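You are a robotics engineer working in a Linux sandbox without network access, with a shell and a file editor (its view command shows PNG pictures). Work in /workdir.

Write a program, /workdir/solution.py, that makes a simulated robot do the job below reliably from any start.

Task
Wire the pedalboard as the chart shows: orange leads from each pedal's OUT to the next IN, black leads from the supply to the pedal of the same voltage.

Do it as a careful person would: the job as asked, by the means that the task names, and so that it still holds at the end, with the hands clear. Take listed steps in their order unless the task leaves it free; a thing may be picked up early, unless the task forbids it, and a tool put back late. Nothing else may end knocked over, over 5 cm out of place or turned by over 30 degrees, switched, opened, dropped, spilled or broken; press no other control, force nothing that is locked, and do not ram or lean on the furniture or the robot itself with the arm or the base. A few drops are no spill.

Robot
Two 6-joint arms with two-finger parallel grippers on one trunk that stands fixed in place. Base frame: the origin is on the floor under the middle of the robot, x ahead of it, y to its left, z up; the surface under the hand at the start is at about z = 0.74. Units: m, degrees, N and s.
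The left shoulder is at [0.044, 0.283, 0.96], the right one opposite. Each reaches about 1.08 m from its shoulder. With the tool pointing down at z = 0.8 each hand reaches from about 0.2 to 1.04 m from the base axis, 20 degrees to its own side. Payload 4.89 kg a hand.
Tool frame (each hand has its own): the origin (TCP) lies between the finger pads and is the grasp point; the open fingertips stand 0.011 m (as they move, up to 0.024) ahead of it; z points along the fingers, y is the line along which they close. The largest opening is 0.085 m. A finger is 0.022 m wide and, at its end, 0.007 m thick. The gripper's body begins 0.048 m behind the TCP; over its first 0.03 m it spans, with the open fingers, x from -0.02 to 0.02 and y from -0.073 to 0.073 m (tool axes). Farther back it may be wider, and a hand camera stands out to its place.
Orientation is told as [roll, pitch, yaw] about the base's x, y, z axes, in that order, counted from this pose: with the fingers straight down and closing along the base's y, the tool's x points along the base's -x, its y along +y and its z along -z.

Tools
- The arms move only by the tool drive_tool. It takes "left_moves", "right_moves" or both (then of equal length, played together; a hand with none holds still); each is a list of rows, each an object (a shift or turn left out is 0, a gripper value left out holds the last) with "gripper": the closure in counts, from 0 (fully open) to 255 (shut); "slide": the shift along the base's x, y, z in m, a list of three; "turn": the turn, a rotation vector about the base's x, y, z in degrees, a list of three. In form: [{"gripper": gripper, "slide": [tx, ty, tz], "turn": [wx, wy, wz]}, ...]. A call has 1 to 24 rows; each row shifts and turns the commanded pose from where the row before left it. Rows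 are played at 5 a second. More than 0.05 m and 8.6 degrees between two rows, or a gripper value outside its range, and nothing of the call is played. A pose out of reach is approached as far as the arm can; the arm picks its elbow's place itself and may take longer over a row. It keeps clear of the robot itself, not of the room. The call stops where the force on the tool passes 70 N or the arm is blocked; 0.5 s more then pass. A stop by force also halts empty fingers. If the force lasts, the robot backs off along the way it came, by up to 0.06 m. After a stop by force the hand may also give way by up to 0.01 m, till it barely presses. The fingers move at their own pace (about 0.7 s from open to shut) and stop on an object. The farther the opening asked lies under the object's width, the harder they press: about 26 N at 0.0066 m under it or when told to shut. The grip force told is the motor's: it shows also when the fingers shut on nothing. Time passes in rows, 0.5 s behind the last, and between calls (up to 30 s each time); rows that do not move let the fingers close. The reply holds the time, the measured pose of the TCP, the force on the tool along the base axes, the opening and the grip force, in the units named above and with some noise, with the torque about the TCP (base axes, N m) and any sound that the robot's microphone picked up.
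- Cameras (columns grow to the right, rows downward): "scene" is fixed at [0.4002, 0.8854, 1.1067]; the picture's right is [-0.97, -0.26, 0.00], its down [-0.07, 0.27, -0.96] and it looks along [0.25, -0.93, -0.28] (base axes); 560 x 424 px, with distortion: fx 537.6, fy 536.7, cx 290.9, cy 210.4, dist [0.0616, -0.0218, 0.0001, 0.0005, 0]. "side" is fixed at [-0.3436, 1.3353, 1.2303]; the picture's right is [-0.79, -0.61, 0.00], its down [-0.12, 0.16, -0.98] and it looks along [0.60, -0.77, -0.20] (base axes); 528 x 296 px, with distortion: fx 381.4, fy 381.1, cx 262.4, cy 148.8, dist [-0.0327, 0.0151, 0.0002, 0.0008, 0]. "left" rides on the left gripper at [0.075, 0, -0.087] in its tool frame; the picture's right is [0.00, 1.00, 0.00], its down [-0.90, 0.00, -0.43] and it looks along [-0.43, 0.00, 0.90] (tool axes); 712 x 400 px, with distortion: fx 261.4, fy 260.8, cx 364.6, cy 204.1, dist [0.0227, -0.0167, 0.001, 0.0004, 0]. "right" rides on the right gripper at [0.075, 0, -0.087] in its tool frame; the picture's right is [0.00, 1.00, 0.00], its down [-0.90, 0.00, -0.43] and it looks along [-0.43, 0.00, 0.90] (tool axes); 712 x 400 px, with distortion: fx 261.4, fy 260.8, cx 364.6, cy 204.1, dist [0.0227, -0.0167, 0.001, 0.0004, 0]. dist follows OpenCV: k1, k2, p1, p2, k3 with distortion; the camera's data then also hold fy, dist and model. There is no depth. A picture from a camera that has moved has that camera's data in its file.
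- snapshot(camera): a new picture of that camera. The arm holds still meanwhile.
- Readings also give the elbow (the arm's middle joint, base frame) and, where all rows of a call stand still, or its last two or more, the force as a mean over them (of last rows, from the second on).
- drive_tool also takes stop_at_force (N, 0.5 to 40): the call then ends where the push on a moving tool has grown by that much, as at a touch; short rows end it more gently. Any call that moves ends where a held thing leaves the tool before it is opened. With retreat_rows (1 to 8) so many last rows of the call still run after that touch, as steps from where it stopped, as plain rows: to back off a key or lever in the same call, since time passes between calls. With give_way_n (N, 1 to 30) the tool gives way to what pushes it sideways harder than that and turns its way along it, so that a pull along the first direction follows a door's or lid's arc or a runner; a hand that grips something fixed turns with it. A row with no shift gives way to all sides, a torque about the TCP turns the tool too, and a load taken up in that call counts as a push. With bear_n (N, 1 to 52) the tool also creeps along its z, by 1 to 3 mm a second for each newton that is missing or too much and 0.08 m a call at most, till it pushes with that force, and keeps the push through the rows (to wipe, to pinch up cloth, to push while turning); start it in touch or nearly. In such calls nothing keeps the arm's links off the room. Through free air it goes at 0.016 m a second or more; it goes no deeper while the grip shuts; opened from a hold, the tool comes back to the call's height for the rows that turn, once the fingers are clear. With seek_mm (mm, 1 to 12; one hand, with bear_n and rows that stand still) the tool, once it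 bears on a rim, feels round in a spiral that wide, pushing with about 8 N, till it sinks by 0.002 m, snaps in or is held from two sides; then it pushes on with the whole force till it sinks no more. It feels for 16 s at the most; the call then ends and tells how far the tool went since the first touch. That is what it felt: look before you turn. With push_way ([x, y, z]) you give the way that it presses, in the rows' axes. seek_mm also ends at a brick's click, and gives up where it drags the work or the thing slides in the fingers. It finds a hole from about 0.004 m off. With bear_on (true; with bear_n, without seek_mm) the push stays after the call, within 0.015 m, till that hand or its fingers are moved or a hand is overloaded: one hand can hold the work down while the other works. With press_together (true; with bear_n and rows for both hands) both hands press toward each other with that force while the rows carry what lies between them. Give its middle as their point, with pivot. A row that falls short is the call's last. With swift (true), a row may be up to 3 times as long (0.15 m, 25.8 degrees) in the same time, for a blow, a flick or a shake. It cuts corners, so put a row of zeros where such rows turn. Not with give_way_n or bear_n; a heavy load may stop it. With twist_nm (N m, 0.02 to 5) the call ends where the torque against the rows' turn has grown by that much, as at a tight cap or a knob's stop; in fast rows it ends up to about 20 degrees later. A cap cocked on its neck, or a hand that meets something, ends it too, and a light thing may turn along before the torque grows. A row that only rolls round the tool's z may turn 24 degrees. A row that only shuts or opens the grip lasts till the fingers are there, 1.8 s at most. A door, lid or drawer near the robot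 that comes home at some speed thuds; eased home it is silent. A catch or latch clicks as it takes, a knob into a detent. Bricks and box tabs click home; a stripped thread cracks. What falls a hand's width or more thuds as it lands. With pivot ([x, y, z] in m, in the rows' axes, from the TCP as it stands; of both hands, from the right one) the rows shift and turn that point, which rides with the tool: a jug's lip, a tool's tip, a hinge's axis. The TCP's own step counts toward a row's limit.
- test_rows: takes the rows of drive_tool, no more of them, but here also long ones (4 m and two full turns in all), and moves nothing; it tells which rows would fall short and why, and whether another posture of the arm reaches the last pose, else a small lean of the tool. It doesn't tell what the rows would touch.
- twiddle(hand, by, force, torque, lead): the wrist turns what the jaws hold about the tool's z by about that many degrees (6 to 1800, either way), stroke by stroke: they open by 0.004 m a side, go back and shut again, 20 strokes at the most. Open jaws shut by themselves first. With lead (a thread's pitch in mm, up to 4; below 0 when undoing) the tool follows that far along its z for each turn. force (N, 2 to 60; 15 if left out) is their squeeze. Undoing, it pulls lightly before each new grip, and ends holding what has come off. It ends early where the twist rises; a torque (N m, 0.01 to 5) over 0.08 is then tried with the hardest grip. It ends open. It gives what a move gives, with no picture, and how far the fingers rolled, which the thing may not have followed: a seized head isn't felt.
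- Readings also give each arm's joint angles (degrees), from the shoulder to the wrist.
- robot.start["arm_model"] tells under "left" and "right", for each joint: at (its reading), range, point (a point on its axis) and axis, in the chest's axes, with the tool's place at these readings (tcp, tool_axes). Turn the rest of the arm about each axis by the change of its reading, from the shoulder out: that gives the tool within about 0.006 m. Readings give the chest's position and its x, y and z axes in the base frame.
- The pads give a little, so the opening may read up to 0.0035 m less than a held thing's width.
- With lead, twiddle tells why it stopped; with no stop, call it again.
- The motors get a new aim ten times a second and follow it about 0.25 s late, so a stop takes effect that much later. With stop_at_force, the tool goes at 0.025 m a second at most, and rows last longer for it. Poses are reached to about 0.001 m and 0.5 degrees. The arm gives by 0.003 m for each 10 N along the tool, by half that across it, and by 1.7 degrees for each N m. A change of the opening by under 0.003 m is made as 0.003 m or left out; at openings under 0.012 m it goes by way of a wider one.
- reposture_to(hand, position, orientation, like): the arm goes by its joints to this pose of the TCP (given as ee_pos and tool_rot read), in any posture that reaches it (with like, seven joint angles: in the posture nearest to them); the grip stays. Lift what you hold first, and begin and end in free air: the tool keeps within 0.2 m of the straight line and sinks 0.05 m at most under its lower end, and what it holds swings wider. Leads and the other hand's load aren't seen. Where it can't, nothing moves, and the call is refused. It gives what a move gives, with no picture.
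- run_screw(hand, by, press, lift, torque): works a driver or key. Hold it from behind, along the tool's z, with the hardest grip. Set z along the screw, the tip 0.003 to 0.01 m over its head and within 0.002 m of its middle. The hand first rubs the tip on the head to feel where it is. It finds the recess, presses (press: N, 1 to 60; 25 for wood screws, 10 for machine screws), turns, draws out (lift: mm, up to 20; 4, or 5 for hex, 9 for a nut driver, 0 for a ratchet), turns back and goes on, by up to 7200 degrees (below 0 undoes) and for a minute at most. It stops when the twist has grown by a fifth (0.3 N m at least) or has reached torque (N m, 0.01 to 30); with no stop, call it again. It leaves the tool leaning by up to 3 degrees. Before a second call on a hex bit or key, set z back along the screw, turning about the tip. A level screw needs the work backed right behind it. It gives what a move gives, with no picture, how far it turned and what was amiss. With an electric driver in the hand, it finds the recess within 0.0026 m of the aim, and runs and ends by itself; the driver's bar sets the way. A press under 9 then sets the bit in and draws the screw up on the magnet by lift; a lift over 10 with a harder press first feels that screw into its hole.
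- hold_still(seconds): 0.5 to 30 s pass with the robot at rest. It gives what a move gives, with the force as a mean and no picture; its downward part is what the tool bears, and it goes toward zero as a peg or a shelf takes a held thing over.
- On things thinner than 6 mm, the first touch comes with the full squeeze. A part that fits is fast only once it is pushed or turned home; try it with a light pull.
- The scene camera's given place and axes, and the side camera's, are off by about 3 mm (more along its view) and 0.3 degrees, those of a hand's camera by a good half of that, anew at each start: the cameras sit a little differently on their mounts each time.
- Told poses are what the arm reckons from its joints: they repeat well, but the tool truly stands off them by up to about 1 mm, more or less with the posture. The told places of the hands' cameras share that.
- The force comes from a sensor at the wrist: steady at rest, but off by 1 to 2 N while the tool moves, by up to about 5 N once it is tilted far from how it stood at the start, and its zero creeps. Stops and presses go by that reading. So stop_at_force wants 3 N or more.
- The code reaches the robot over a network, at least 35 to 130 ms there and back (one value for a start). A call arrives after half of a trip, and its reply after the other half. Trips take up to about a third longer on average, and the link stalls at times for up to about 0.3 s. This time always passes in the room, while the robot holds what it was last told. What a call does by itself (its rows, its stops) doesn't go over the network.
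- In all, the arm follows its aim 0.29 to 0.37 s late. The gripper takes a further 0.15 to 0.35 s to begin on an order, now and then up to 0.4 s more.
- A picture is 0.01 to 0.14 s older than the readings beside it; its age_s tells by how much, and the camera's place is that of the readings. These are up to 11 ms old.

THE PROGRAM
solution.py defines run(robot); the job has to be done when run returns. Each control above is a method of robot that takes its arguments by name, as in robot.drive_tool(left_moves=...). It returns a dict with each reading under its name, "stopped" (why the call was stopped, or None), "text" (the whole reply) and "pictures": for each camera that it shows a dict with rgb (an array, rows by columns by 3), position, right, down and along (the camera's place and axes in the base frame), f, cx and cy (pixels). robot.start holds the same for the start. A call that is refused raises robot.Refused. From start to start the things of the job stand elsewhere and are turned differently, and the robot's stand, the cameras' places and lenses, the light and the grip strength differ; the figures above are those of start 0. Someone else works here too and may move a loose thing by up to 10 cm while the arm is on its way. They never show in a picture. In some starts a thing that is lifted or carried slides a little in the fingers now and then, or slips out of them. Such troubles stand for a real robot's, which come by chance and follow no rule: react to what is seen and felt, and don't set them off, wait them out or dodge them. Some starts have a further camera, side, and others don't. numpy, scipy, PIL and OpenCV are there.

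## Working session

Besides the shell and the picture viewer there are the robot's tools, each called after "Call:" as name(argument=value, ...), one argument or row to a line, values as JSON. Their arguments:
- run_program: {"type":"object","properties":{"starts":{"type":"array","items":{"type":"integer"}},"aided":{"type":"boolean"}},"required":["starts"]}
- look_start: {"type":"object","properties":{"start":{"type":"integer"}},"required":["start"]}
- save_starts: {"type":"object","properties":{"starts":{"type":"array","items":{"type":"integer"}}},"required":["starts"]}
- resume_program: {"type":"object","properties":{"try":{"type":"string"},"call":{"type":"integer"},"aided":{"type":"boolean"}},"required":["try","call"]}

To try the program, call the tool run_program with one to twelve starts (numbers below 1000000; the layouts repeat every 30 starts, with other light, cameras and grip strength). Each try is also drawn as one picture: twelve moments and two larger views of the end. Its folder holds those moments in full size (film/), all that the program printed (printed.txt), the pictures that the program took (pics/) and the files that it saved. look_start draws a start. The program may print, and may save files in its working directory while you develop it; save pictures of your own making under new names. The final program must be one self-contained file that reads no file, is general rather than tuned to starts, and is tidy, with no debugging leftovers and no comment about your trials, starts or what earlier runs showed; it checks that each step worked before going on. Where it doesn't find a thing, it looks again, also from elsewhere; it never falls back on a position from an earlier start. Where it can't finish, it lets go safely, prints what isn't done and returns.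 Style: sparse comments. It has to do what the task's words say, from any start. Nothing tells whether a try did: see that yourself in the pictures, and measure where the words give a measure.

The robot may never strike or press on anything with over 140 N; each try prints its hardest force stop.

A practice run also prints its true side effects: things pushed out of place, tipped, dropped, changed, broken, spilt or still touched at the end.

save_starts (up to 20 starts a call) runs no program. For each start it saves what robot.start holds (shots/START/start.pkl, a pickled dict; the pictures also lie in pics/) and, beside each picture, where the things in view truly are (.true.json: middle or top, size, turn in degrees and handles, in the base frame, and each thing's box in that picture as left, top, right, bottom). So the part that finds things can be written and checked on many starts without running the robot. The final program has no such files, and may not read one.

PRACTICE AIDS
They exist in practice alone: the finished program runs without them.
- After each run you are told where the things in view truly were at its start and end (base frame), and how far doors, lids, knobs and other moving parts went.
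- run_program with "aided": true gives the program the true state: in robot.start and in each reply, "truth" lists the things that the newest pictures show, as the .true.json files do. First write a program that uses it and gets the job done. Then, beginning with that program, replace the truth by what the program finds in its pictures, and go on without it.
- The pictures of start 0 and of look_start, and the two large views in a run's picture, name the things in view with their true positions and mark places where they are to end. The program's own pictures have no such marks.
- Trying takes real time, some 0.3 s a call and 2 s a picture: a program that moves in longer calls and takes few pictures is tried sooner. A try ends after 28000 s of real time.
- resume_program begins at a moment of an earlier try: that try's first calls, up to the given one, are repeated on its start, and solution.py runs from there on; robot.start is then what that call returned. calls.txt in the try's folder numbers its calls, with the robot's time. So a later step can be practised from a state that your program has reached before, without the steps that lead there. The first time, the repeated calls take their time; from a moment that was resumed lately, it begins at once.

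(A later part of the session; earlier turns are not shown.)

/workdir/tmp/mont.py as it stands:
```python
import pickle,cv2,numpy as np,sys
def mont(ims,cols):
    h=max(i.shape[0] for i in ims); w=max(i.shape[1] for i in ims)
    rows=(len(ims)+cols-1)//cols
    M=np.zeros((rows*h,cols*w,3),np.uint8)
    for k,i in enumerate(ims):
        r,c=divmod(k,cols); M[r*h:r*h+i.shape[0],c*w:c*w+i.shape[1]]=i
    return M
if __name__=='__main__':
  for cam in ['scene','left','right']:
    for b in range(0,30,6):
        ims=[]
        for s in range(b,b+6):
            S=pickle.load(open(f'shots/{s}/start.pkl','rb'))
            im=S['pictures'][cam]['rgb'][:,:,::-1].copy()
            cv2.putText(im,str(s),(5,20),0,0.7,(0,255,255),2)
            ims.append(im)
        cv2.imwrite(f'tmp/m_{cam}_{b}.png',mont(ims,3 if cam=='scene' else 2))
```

View /workdir/tmp/m_scene_0.png

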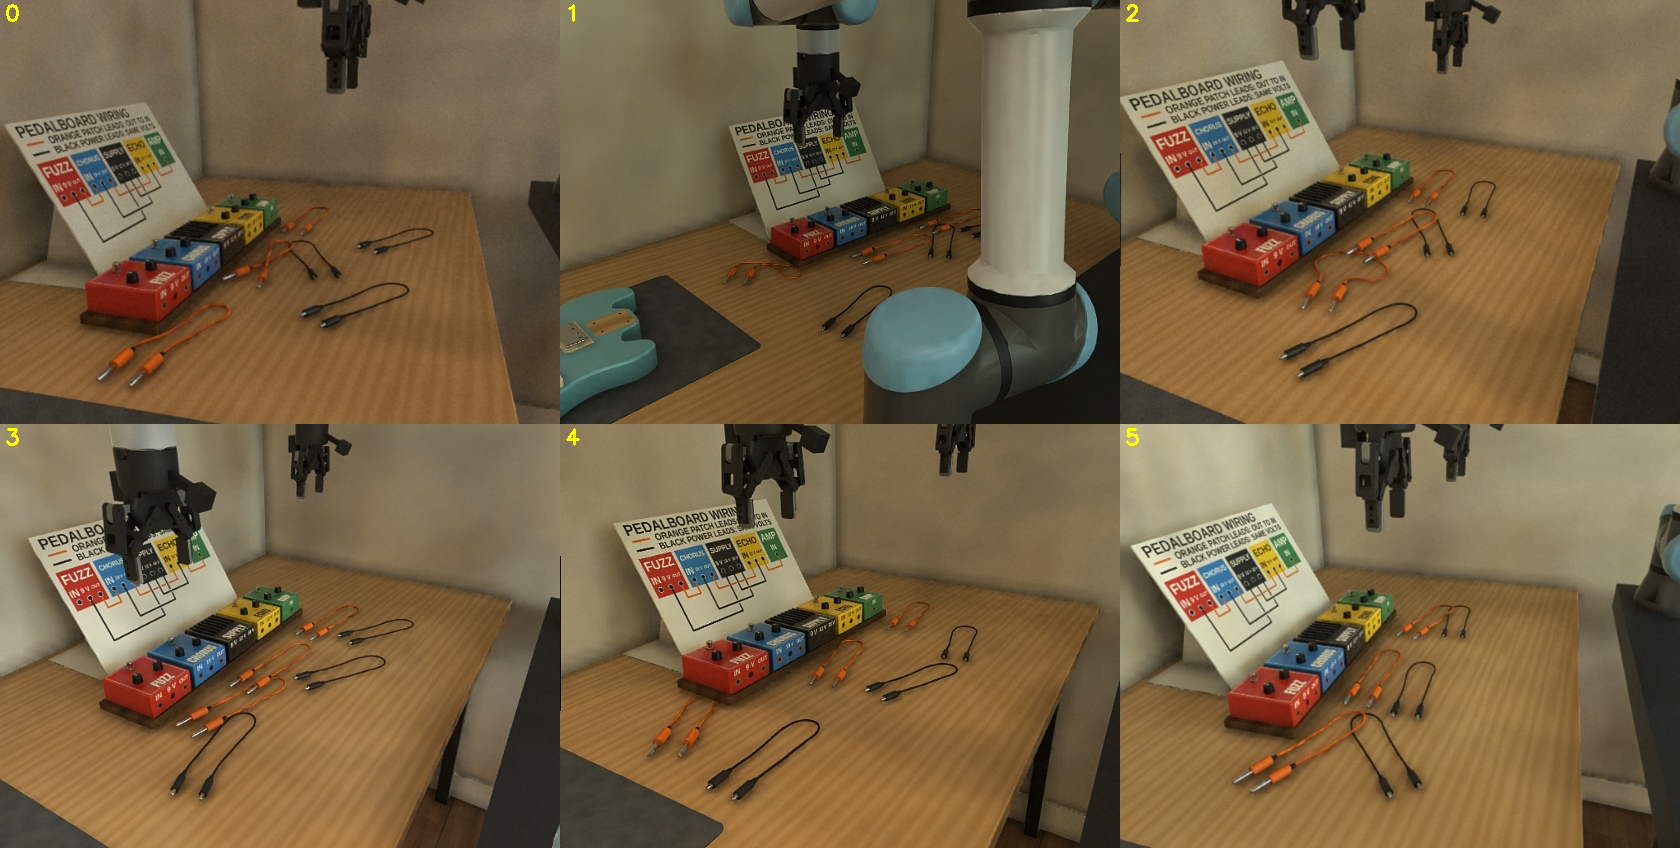

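View /workdir/tmp/m_left_0.png

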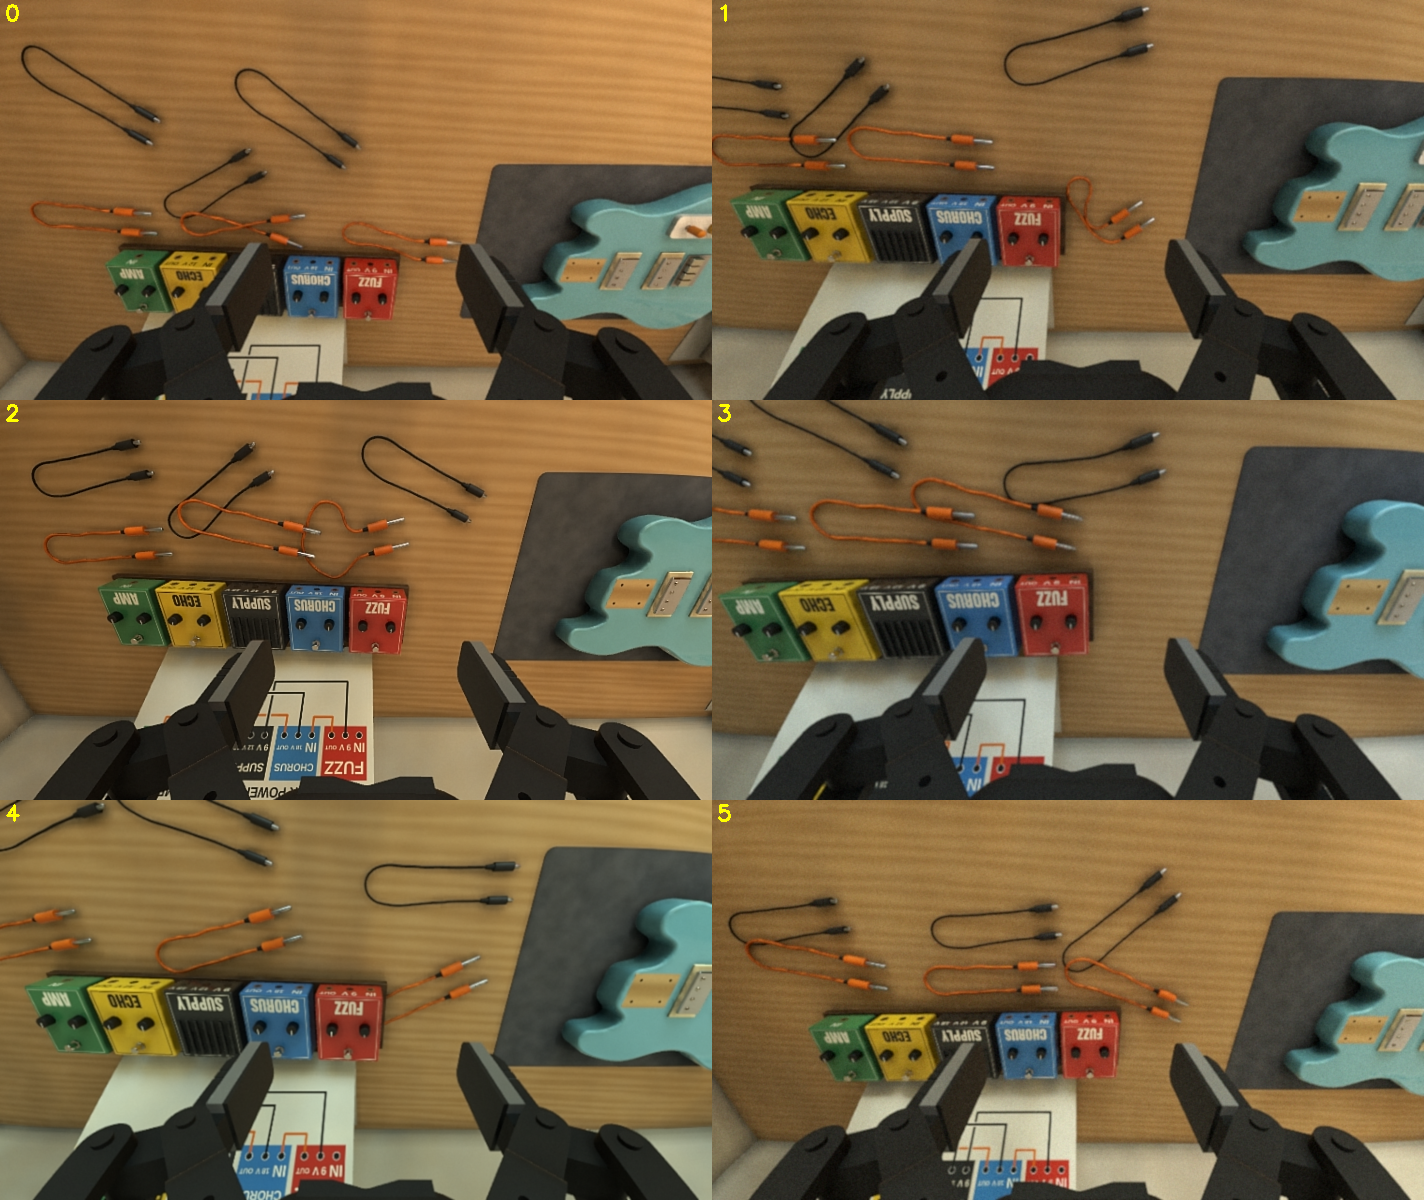

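```bash
cd /workdir; cat > tmp/ortho.py <<'E'
import pickle,cv2,numpy as np,json
from mont import mont
def proj(p,P):
    R=np.array([p['right'],p['down'],p['along']])
    c=(P-np.array(p['position']))@R.T
    x=c[...,0]/c[...,2]; y=c[...,1]/c[...,2]
    k1,k2,p1,p2,k3=p['dist']; r2=x*x+y*y
    d=1+k1*r2+k2*r2**2+k3*r2**3
    xd=x*d+2*p1*x*y+p2*(r2+2*x*x); yd=y*d+p1*(r2+2*y*y)+2*p2*x*y
    u=p['f']*xd+p['cx']; v=p['fy']*yd+p['cy']
    bad=(c[...,2]<0.01)|(r2>3.2)
    return np.where(bad,-99,u),np.where(bad,-99,v)
def ortho(p,z,x0=0.3,x1=0.95,y0=-0.55,y1=0.55,res=0.002):
    X,Y=np.meshgrid(np.arange(x1,x0,-res),np.arange(y1,y0,-res),indexing='ij')
    u,v=proj(p,np.stack([X,Y,X*0+z],-1))
    return cv2.remap(p['rgb'],u.astype('f4'),v.astype('f4'),cv2.INTER_LINEAR)
if __name__=='__main__':
    ims=[]
    for s in range(30):
        S=pickle.load(open(f'../shots/{s}/start.pkl','rb'))
        T=json.load(open(f'../shots/{s}/pics/000_left.true.json'))['things']
        z=min(t['foot_top_z'][0] for t in T if 'foot_top_z' in t)
        a=ortho(S['pictures']['left'],z); b=ortho(S['pictures']['right'],z)
        ym=(S['left_ee_pos'][1]+S['right_ee_pos'][1])/2; k=int((0.55-ym)/0.002)
        a[:,k:]=b[:,k:]
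        im=a[:,:,::-1].copy(); cv2.putText(im,f'{s} z={z}',(5,20),0,0.7,(0,255,255),2); ims.append(im)
    cv2.imwrite('o_0.png',mont(ims[:15],3)); cv2.imwrite('o_1.png',mont(ims[15:],3))
E
cd tmp; python3 ortho.py
```

```text
(no output)
```

View /workdir/tmp/o_0.png

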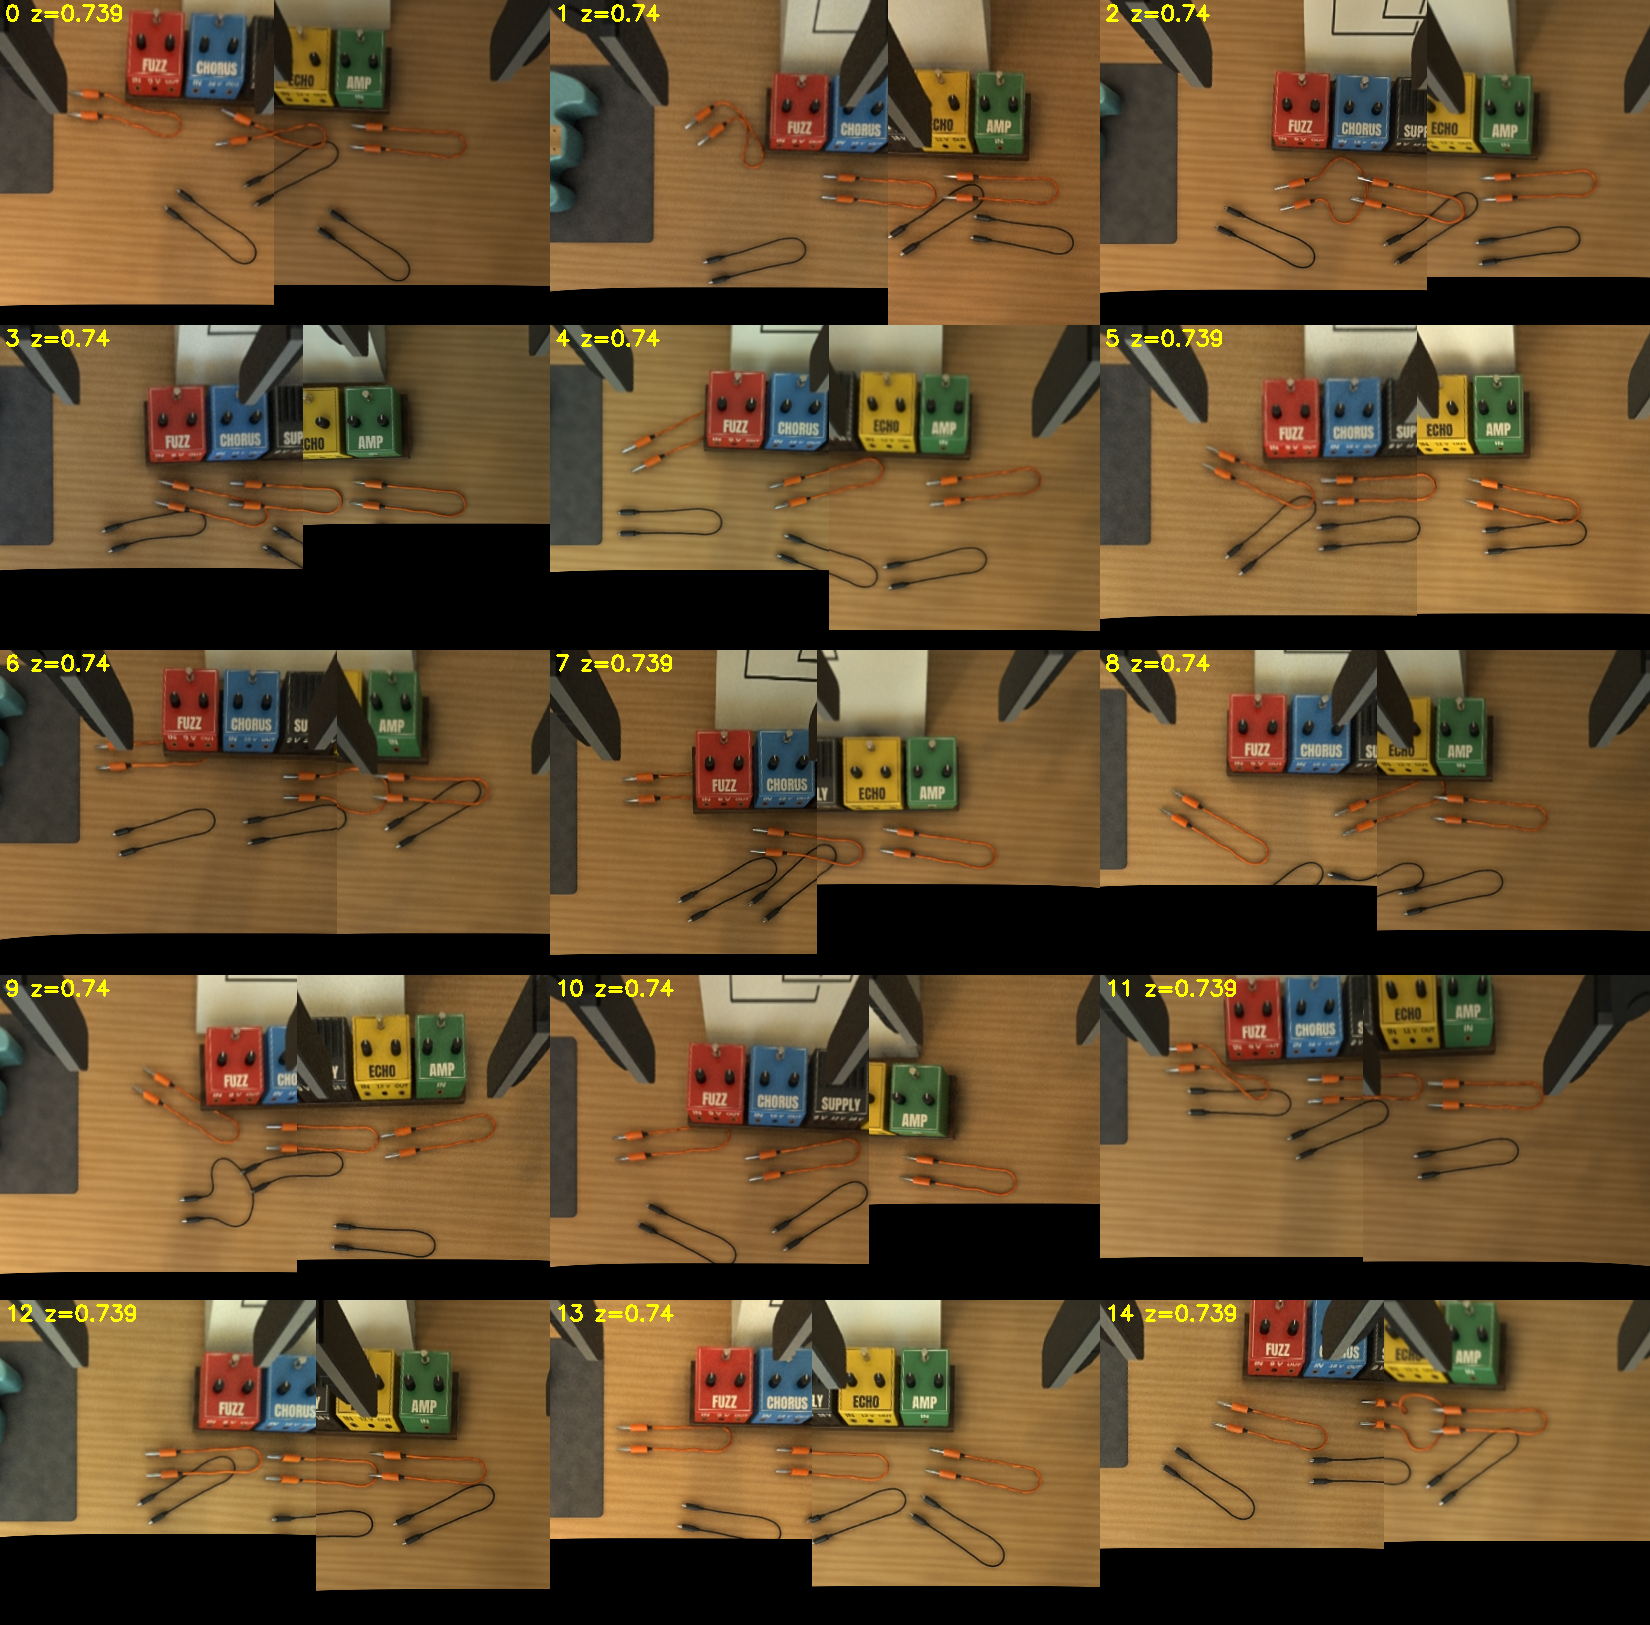

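View /workdir/tmp/o_1.png

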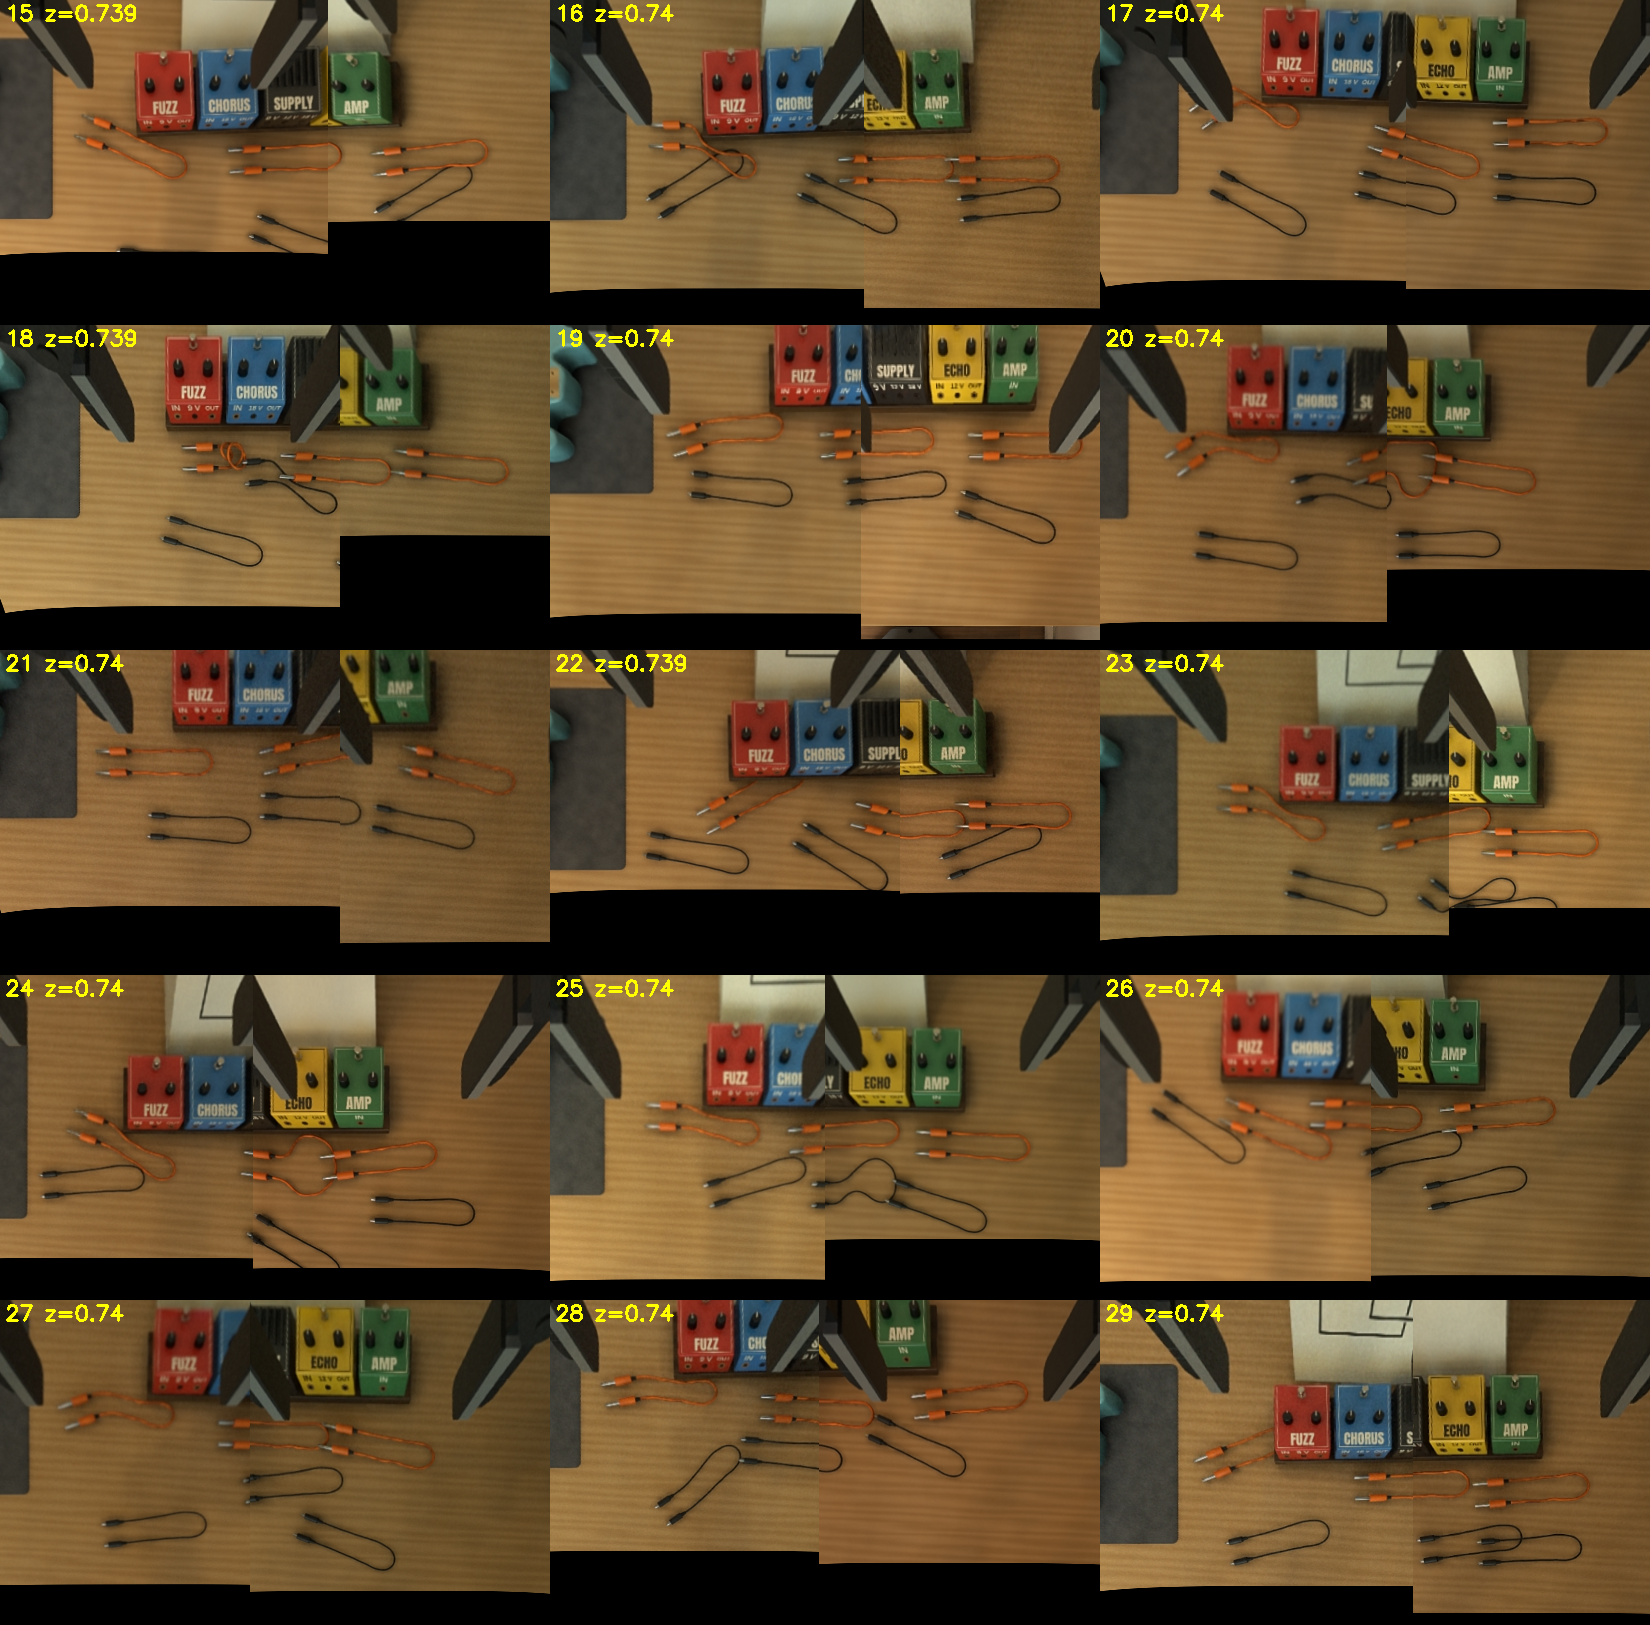

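```bash
cd /workdir; cat > base.py <<'E'
import numpy as np, cv2, pickle
from scipy.spatial.transform import Rotation as Rot
R0 = np.diag([-1., 1., -1.])
def rpy(r, p, y): return Rot.from_euler('xyz', [r, p, y], degrees=True).as_matrix() @ R0
class Bot:
    def __init__(s, robot):
        s.r = robot; s.st = robot.start; s.n = 0
    def pos(s, h): return np.array(s.st[h + '_ee_pos'], float)
    def rot(s, h): return rpy(*s.st[h + '_tool_rot'])
    def rows(s, h, p, R=None, step=0.048, turn=8.4, p0=None, Rs=None):
        d = np.array(p, float) - (s.pos(h) if p0 is None else p0)
        w = np.zeros(3) if R is None else Rot.from_matrix(R @ (s.rot(h) if Rs is None else Rs).T).as_rotvec(degrees=True)
        n = int(max(1, np.ceil(np.linalg.norm(d) / step), np.ceil(np.linalg.norm(w) / turn)))
        return [{'slide': (d / n).tolist(), 'turn': (w / n).tolist()} for _ in range(n)]
    def drive(s, h, rows, **kw):
        for i in range(0, len(rows), 24):
            s.st = s.r.drive_tool(**{h + '_moves': rows[i:i + 24]}, **kw)
            if s.st['stopped']: break
        return s.st
    def go(s, h, p, R=None, grip=None, step=0.048, **kw):
        rows = s.rows(h, p, R, step)
        if grip is not None: rows[0]['gripper'] = grip
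        return s.drive(h, rows, **kw)
    def snap(s, c, name=None):
        r = s.r.snapshot(camera=c); p = r['pictures'][c]
        s.n += 1
        pickle.dump(r, open(f'snap_{s.n:03d}_{name or c}.pkl', 'wb'))
        return p
E
cat base.py > solution.py; cat >> solution.py <<'E'
def run(robot):
    b = Bot(robot)
    r = b.go('right', [0.45, -0.45, 1.05], rpy(0,0,0)); print(r['text']); print(r.keys(), r['pictures'].keys())
    r = b.go('left', [0.62, 0.08, 0.95], rpy(0,-45,0)); print(r['text'])
    r = robot.snapshot(camera='left'); print(r['text'], r.keys())
    b.go('left', [0.76, 0.08, 0.96], rpy(0,-45,0)); b.snap('left')
    b.go('left', [0.70, 0.25, 0.80], rpy(0,-35,0)); b.snap('left')
    b.go('left', [0.72, 0.21, 0.775], rpy(0,-35,0)); b.snap('left')
    b.go('left', [0.72, 0.12, 0.785], rpy(0,-35,0)); b.snap('left')
    b.go('left', [0.72, 0.03, 0.785], rpy(0,-35,0)); b.snap('left')
    b.go('left', [0.72, -0.06, 0.785], rpy(0,-35,0)); b.snap('left')
    b.go('left', [0.72, -0.14, 0.785], rpy(0,-35,0)); b.snap('left')
    b.go('left', [0.70, 0.03, 0.80], rpy(0,0,0)); b.snap('left')
    r=b.go('left', [0.70, 0.03, 0.80], rpy(0,0,0), grip=210); b.snap('left'); print(r['text']); b.snap('scene')
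    b.go('left', [0.665, 0.09, 0.80], rpy(0,0,90), grip=150); b.snap('left');  b.snap('scene')
    b.go('left', [0.587, 0.048, 0.80], rpy(0,0,115), grip=150); b.snap('left');  b.snap('scene')
E
```

```text
(no output)
```

Call:
run_program(
  starts=[0],
  aided=true,
)

```text
start 0: the program ran to its end; ended at 20 s after 28 calls; force stops 0; side effects: none; picture: runs/003_start0/film.png
truly, at the start (base frame, m): patch lead middle [0.714, 0.265, 0.743]; patch plug middle [0.716, 0.38, 0.747], turned 1.0 degrees; patch plug middle [0.758, 0.378, 0.747], turned 4.0 degrees; patch lead middle [0.679, -0.027, 0.748]; patch plug middle [0.665, 0.09, 0.747], turned -170.0 degrees; patch plug middle [0.712, 0.08, 0.748], turned 173.0 degrees; patch lead middle [0.666, -0.303, 0.743]; patch plug middle [0.654, -0.185, 0.747], turned 3.0 degrees; patch plug middle [0.696, -0.188, 0.747], turned 142.0 degrees; power lead middle [0.48, 0.108, 0.743]; power plug middle [0.524, 0.207, 0.746], turned -9.0 degrees; power plug middle [0.559, 0.183, 0.746], turned -30.0 degrees; power lead middle [0.62, -0.055, 0.743]; power plug middle [0.55, 0.029, 0.746], turned 40.0 degrees; power plug middle [0.587, 0.048, 0.746], turned -162.0 degrees; power lead middle [0.444, -0.201, 0.743]
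truly, at the end (base frame, m): patch lead middle [0.714, 0.265, 0.743]; patch plug middle [0.716, 0.38, 0.747], turned 1.0 degrees; patch plug middle [0.758, 0.378, 0.747], turned 4.0 degrees; patch lead middle [0.679, -0.027, 0.748]; patch plug middle [0.665, 0.09, 0.747], turned -170.0 degrees; patch plug middle [0.712, 0.08, 0.748], turned 173.0 degrees; patch lead middle [0.666, -0.303, 0.743]; patch plug middle [0.654, -0.185, 0.747], turned 3.0 degrees; patch plug middle [0.696, -0.188, 0.747], turned 142.0 degrees; power lead middle [0.48, 0.108, 0.743]; power plug middle [0.524, 0.207, 0.746], turned -9.0 degrees; power plug middle [0.559, 0.183, 0.746], turned -30.0 degrees; power lead middle [0.62, -0.055, 0.743]; power plug middle [0.55, 0.029, 0.746], turned 40.0 degrees; power plug middle [0.587, 0.048, 0.746], turned -162.0 degrees; power lead middle [0.444, -0.201, 0.743]
tool_rot: [0.3, -0.1, -0.1]
right_ft_force: [-0.5, 0.4, 0.3]
right_wrist_torque: [-0.07, -0.07, 0.0]
right_grip_width: 0.0852
right_grasp_force: 0.2
right_joint angles: [-24.7, -16.1, 0.0, 117.3, 101.2, 89.7, -24.7]
right_elbow: [-0.044, -0.3641, 1.368]
right joints allow a turn about the tool's z of: [200.0, -150.0]
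chest position: [0.0001, -0.0001, 0.9601]
chest axes: [[1.0, -0.0001, 0.0], [0.0001, 1.0, 0.0], [0.0, 0.0, 1.0]]
dict_keys(['stopped', 'text', 'clock', 'left_ee_pos', 'left_tool_rot', 'left_ft_force', 'left_wrist_torque', 'left_grip_width', 'left_grasp_force', 'left_joint angles', 'left_elbow', 'right_ee_pos', 'right_tool_rot', 'right_ft_force', 'right_wrist_torque', 'right_grip_width', 'right_grasp_force', 'right_joint angles', 'right_elbow', "right joints allow a turn about the tool's z of", 'chest position', 'chest axes', 'truth', 'pictures']) dict_keys([])
clock: 3.7
left_ee_pos: [0.6194, 0.0806, 0.9502]
left_tool_rot: [0.1, -44.9, -0.1]
left_ft_force: [0.8, -0.8, -0.8]
left_wrist_torque: [0.1, 0.02, 0.11]
left_grip_width: 0.0852
left_grasp_force: 0.1
left_joint angles: [26.1, 23.1, 0.0, 115.9, 180.8, 108.1, 19.1]
left_elbow: [0.207, 0.34, 1.3511]
right_ee_pos: [0.4497, -0.4505, 1.0501]
right_tool_rot: [0.0, 0.0, -0.1]
right_ft_force: [-0.1, 0.5, 0.7]
right_wrist_torque: [-0.08, -0.01, 0.0]
right_grip_width: 0.0852
right_grasp_force: 0.0
right_joint angles: [-24.5, -16.0, 0.0, 117.2, 101.2, 90.0, -24.4]
right_elbow: [-0.044, -0.3648, 1.3689]
left joints allow a turn about the tool's z of: [190.0, -150.0]
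chest position: [0.0, -0.0001, 0.9601]
chest axes: [[1.0, -0.0001, 0.0001], [0.0001, 1.0, 0.0], [-0.0001, 0.0, 1.0]]
taken dict_keys(['stopped', 'text', 'taken', 'truth', 'pictures'])
clock: 15.9
left_ee_pos: [0.7003, 0.0302, 0.7993]
left_tool_rot: [0.2, 0.2, 0.0]
left_ft_force: [0.0, -0.2, -0.3]
left_wrist_torque: [0.05, -0.01, 0.02]
left_grip_width: 0.0152
left_grasp_force: 0.1
left_joint angles: [21.1, 46.5, 0.0, 76.0, 122.3, 90.2, 21.1]
left_elbow: [0.3449, 0.3028, 1.2531]
right_ee_pos: [0.4492, -0.4501, 1.0499]
right_tool_rot: [0.0, 0.0, -0.1]
right_ft_force: [-0.4, 0.0, 0.1]
right_wrist_torque: [-0.01, -0.05, 0.0]
right_grip_width: 0.0852
right_grasp_force: 0.0
right_joint angles: [-24.5, -16.0, 0.0, 117.3, 101.2, 90.0, -24.4]
right_elbow: [-0.0441, -0.3649, 1.3681]
left joints allow a turn about the tool's z of: [190.0, -150.0]
chest position: [0.0001, -0.0001, 0.9601]
chest axes: [[1.0, 0.0, 0.0], [0.0, 1.0, 0.0], [0.0, 0.0, 1.0]]
```

```bash
cd /workdir; ls -R runs/003_start0; cat runs/003_start0/calls.txt | cut -c1-200; python3 - <<'E'
import sys; sys.path.insert(0,'tmp')
from mont import mont
import cv2,glob
fs=sorted(glob.glob('runs/003_start0/pics/*.png')); print(fs)
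fs=[f for f in fs if '000_' not in f]
cv2.imwrite('tmp/a.png',mont([cv2.imread(f) for f in fs[:8]],2))
cv2.imwrite('tmp/b.png',mont([cv2.imread(f) for f in fs[8:]],2))
E
```

```text
runs/003_start0:
calls.txt
film
film.png
pics
printed.txt
snap_001_left.pkl
snap_002_left.pkl
snap_003_left.pkl
snap_004_left.pkl
snap_005_left.pkl
snap_006_left.pkl
snap_007_left.pkl
snap_008_left.pkl
snap_009_left.pkl
snap_010_scene.pkl
snap_011_left.pkl
snap_012_scene.pkl
snap_013_left.pkl
snap_014_scene.pkl
solution.py

runs/003_start0/film:
00_0s.png
01_5s.png
02_5s.png
03_10s.png
04_16s.png
05_16s.png
06_16s.png
07_16s.png
08_19s.png
09_20s.png
10_20s.png
11_20s.png

runs/003_start0/pics:
000_left.json
000_left.png
000_right.json
000_right.png
000_scene.json
000_scene.png
000_side.json
000_side.png
003_left.json
003_left.png
006_left.json
006_left.png
008_left.json
008_left.png
010_left.json
010_left.png
012_left.json
012_left.png
015_left.json
015_left.png
017_left.json
017_left.png
019_left.json
019_left.png
021_left.json
021_left.png
024_left.json
024_left.png
025_scene.json
025_scene.png
027_left.json
027_left.png
028_scene.json
028_scene.png
030_left.json
030_left.png
031_scene.json
031_scene.png
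1 1.9 s drive_tool
2 3.7 s drive_tool
3 3.8 s snapshot
4 5.0 s drive_tool
5 5.1 s snapshot
6 7.0 s drive_tool
7 7.0 s snapshot
8 8.1 s drive_tool
9 8.2 s snapshot
10 9.2 s drive_tool
11 9.3 s snapshot
12 10.3 s drive_tool
13 10.4 s snapshot
14 11.4 s drive_tool
15 11.5 s snapshot
16 12.6 s drive_tool
17 12.6 s snapshot
18 14.3 s drive_tool
19 14.3 s snapshot
20 15.9 s drive_tool
21 16.0 s snapshot
22 16.0 s snapshot
23 18.9 s drive_tool
24 18.9 s snapshot
25 19.0 s snapshot
26 20.3 s drive_tool
27 20.3 s snapshot
28 20.4 s snapshot
['runs/003_start0/pics/000_left.png', 'runs/003_start0/pics/000_right.png', 'runs/003_start0/pics/000_scene.png', 'runs/003_start0/pics/000_side.png', 'runs/003_start0/pics/003_left.png', 'runs/003_start0/pics/006_left.png', 'runs/003_start0/pics/008_left.png', 'runs/003_start0/pics/010_left.png', 'runs/003_start0/pics/012_left.png', 'runs/003_start0/pics/015_left.png', 'runs/003_start0/pics/017_left.png', 'runs/003_start0/pics/019_left.png', 'runs/003_start0/pics/021_left.png', 'runs/003_start0/pics/024_left.png', 'runs/003_start0/pics/025_scene.png', 'runs/003_start0/pics/027_left.png', 'runs/003_start0/pics/028_scene.png', 'runs/003_start0/pics/030_left.png', 'runs/003_start0/pics/031_scene.png']
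```

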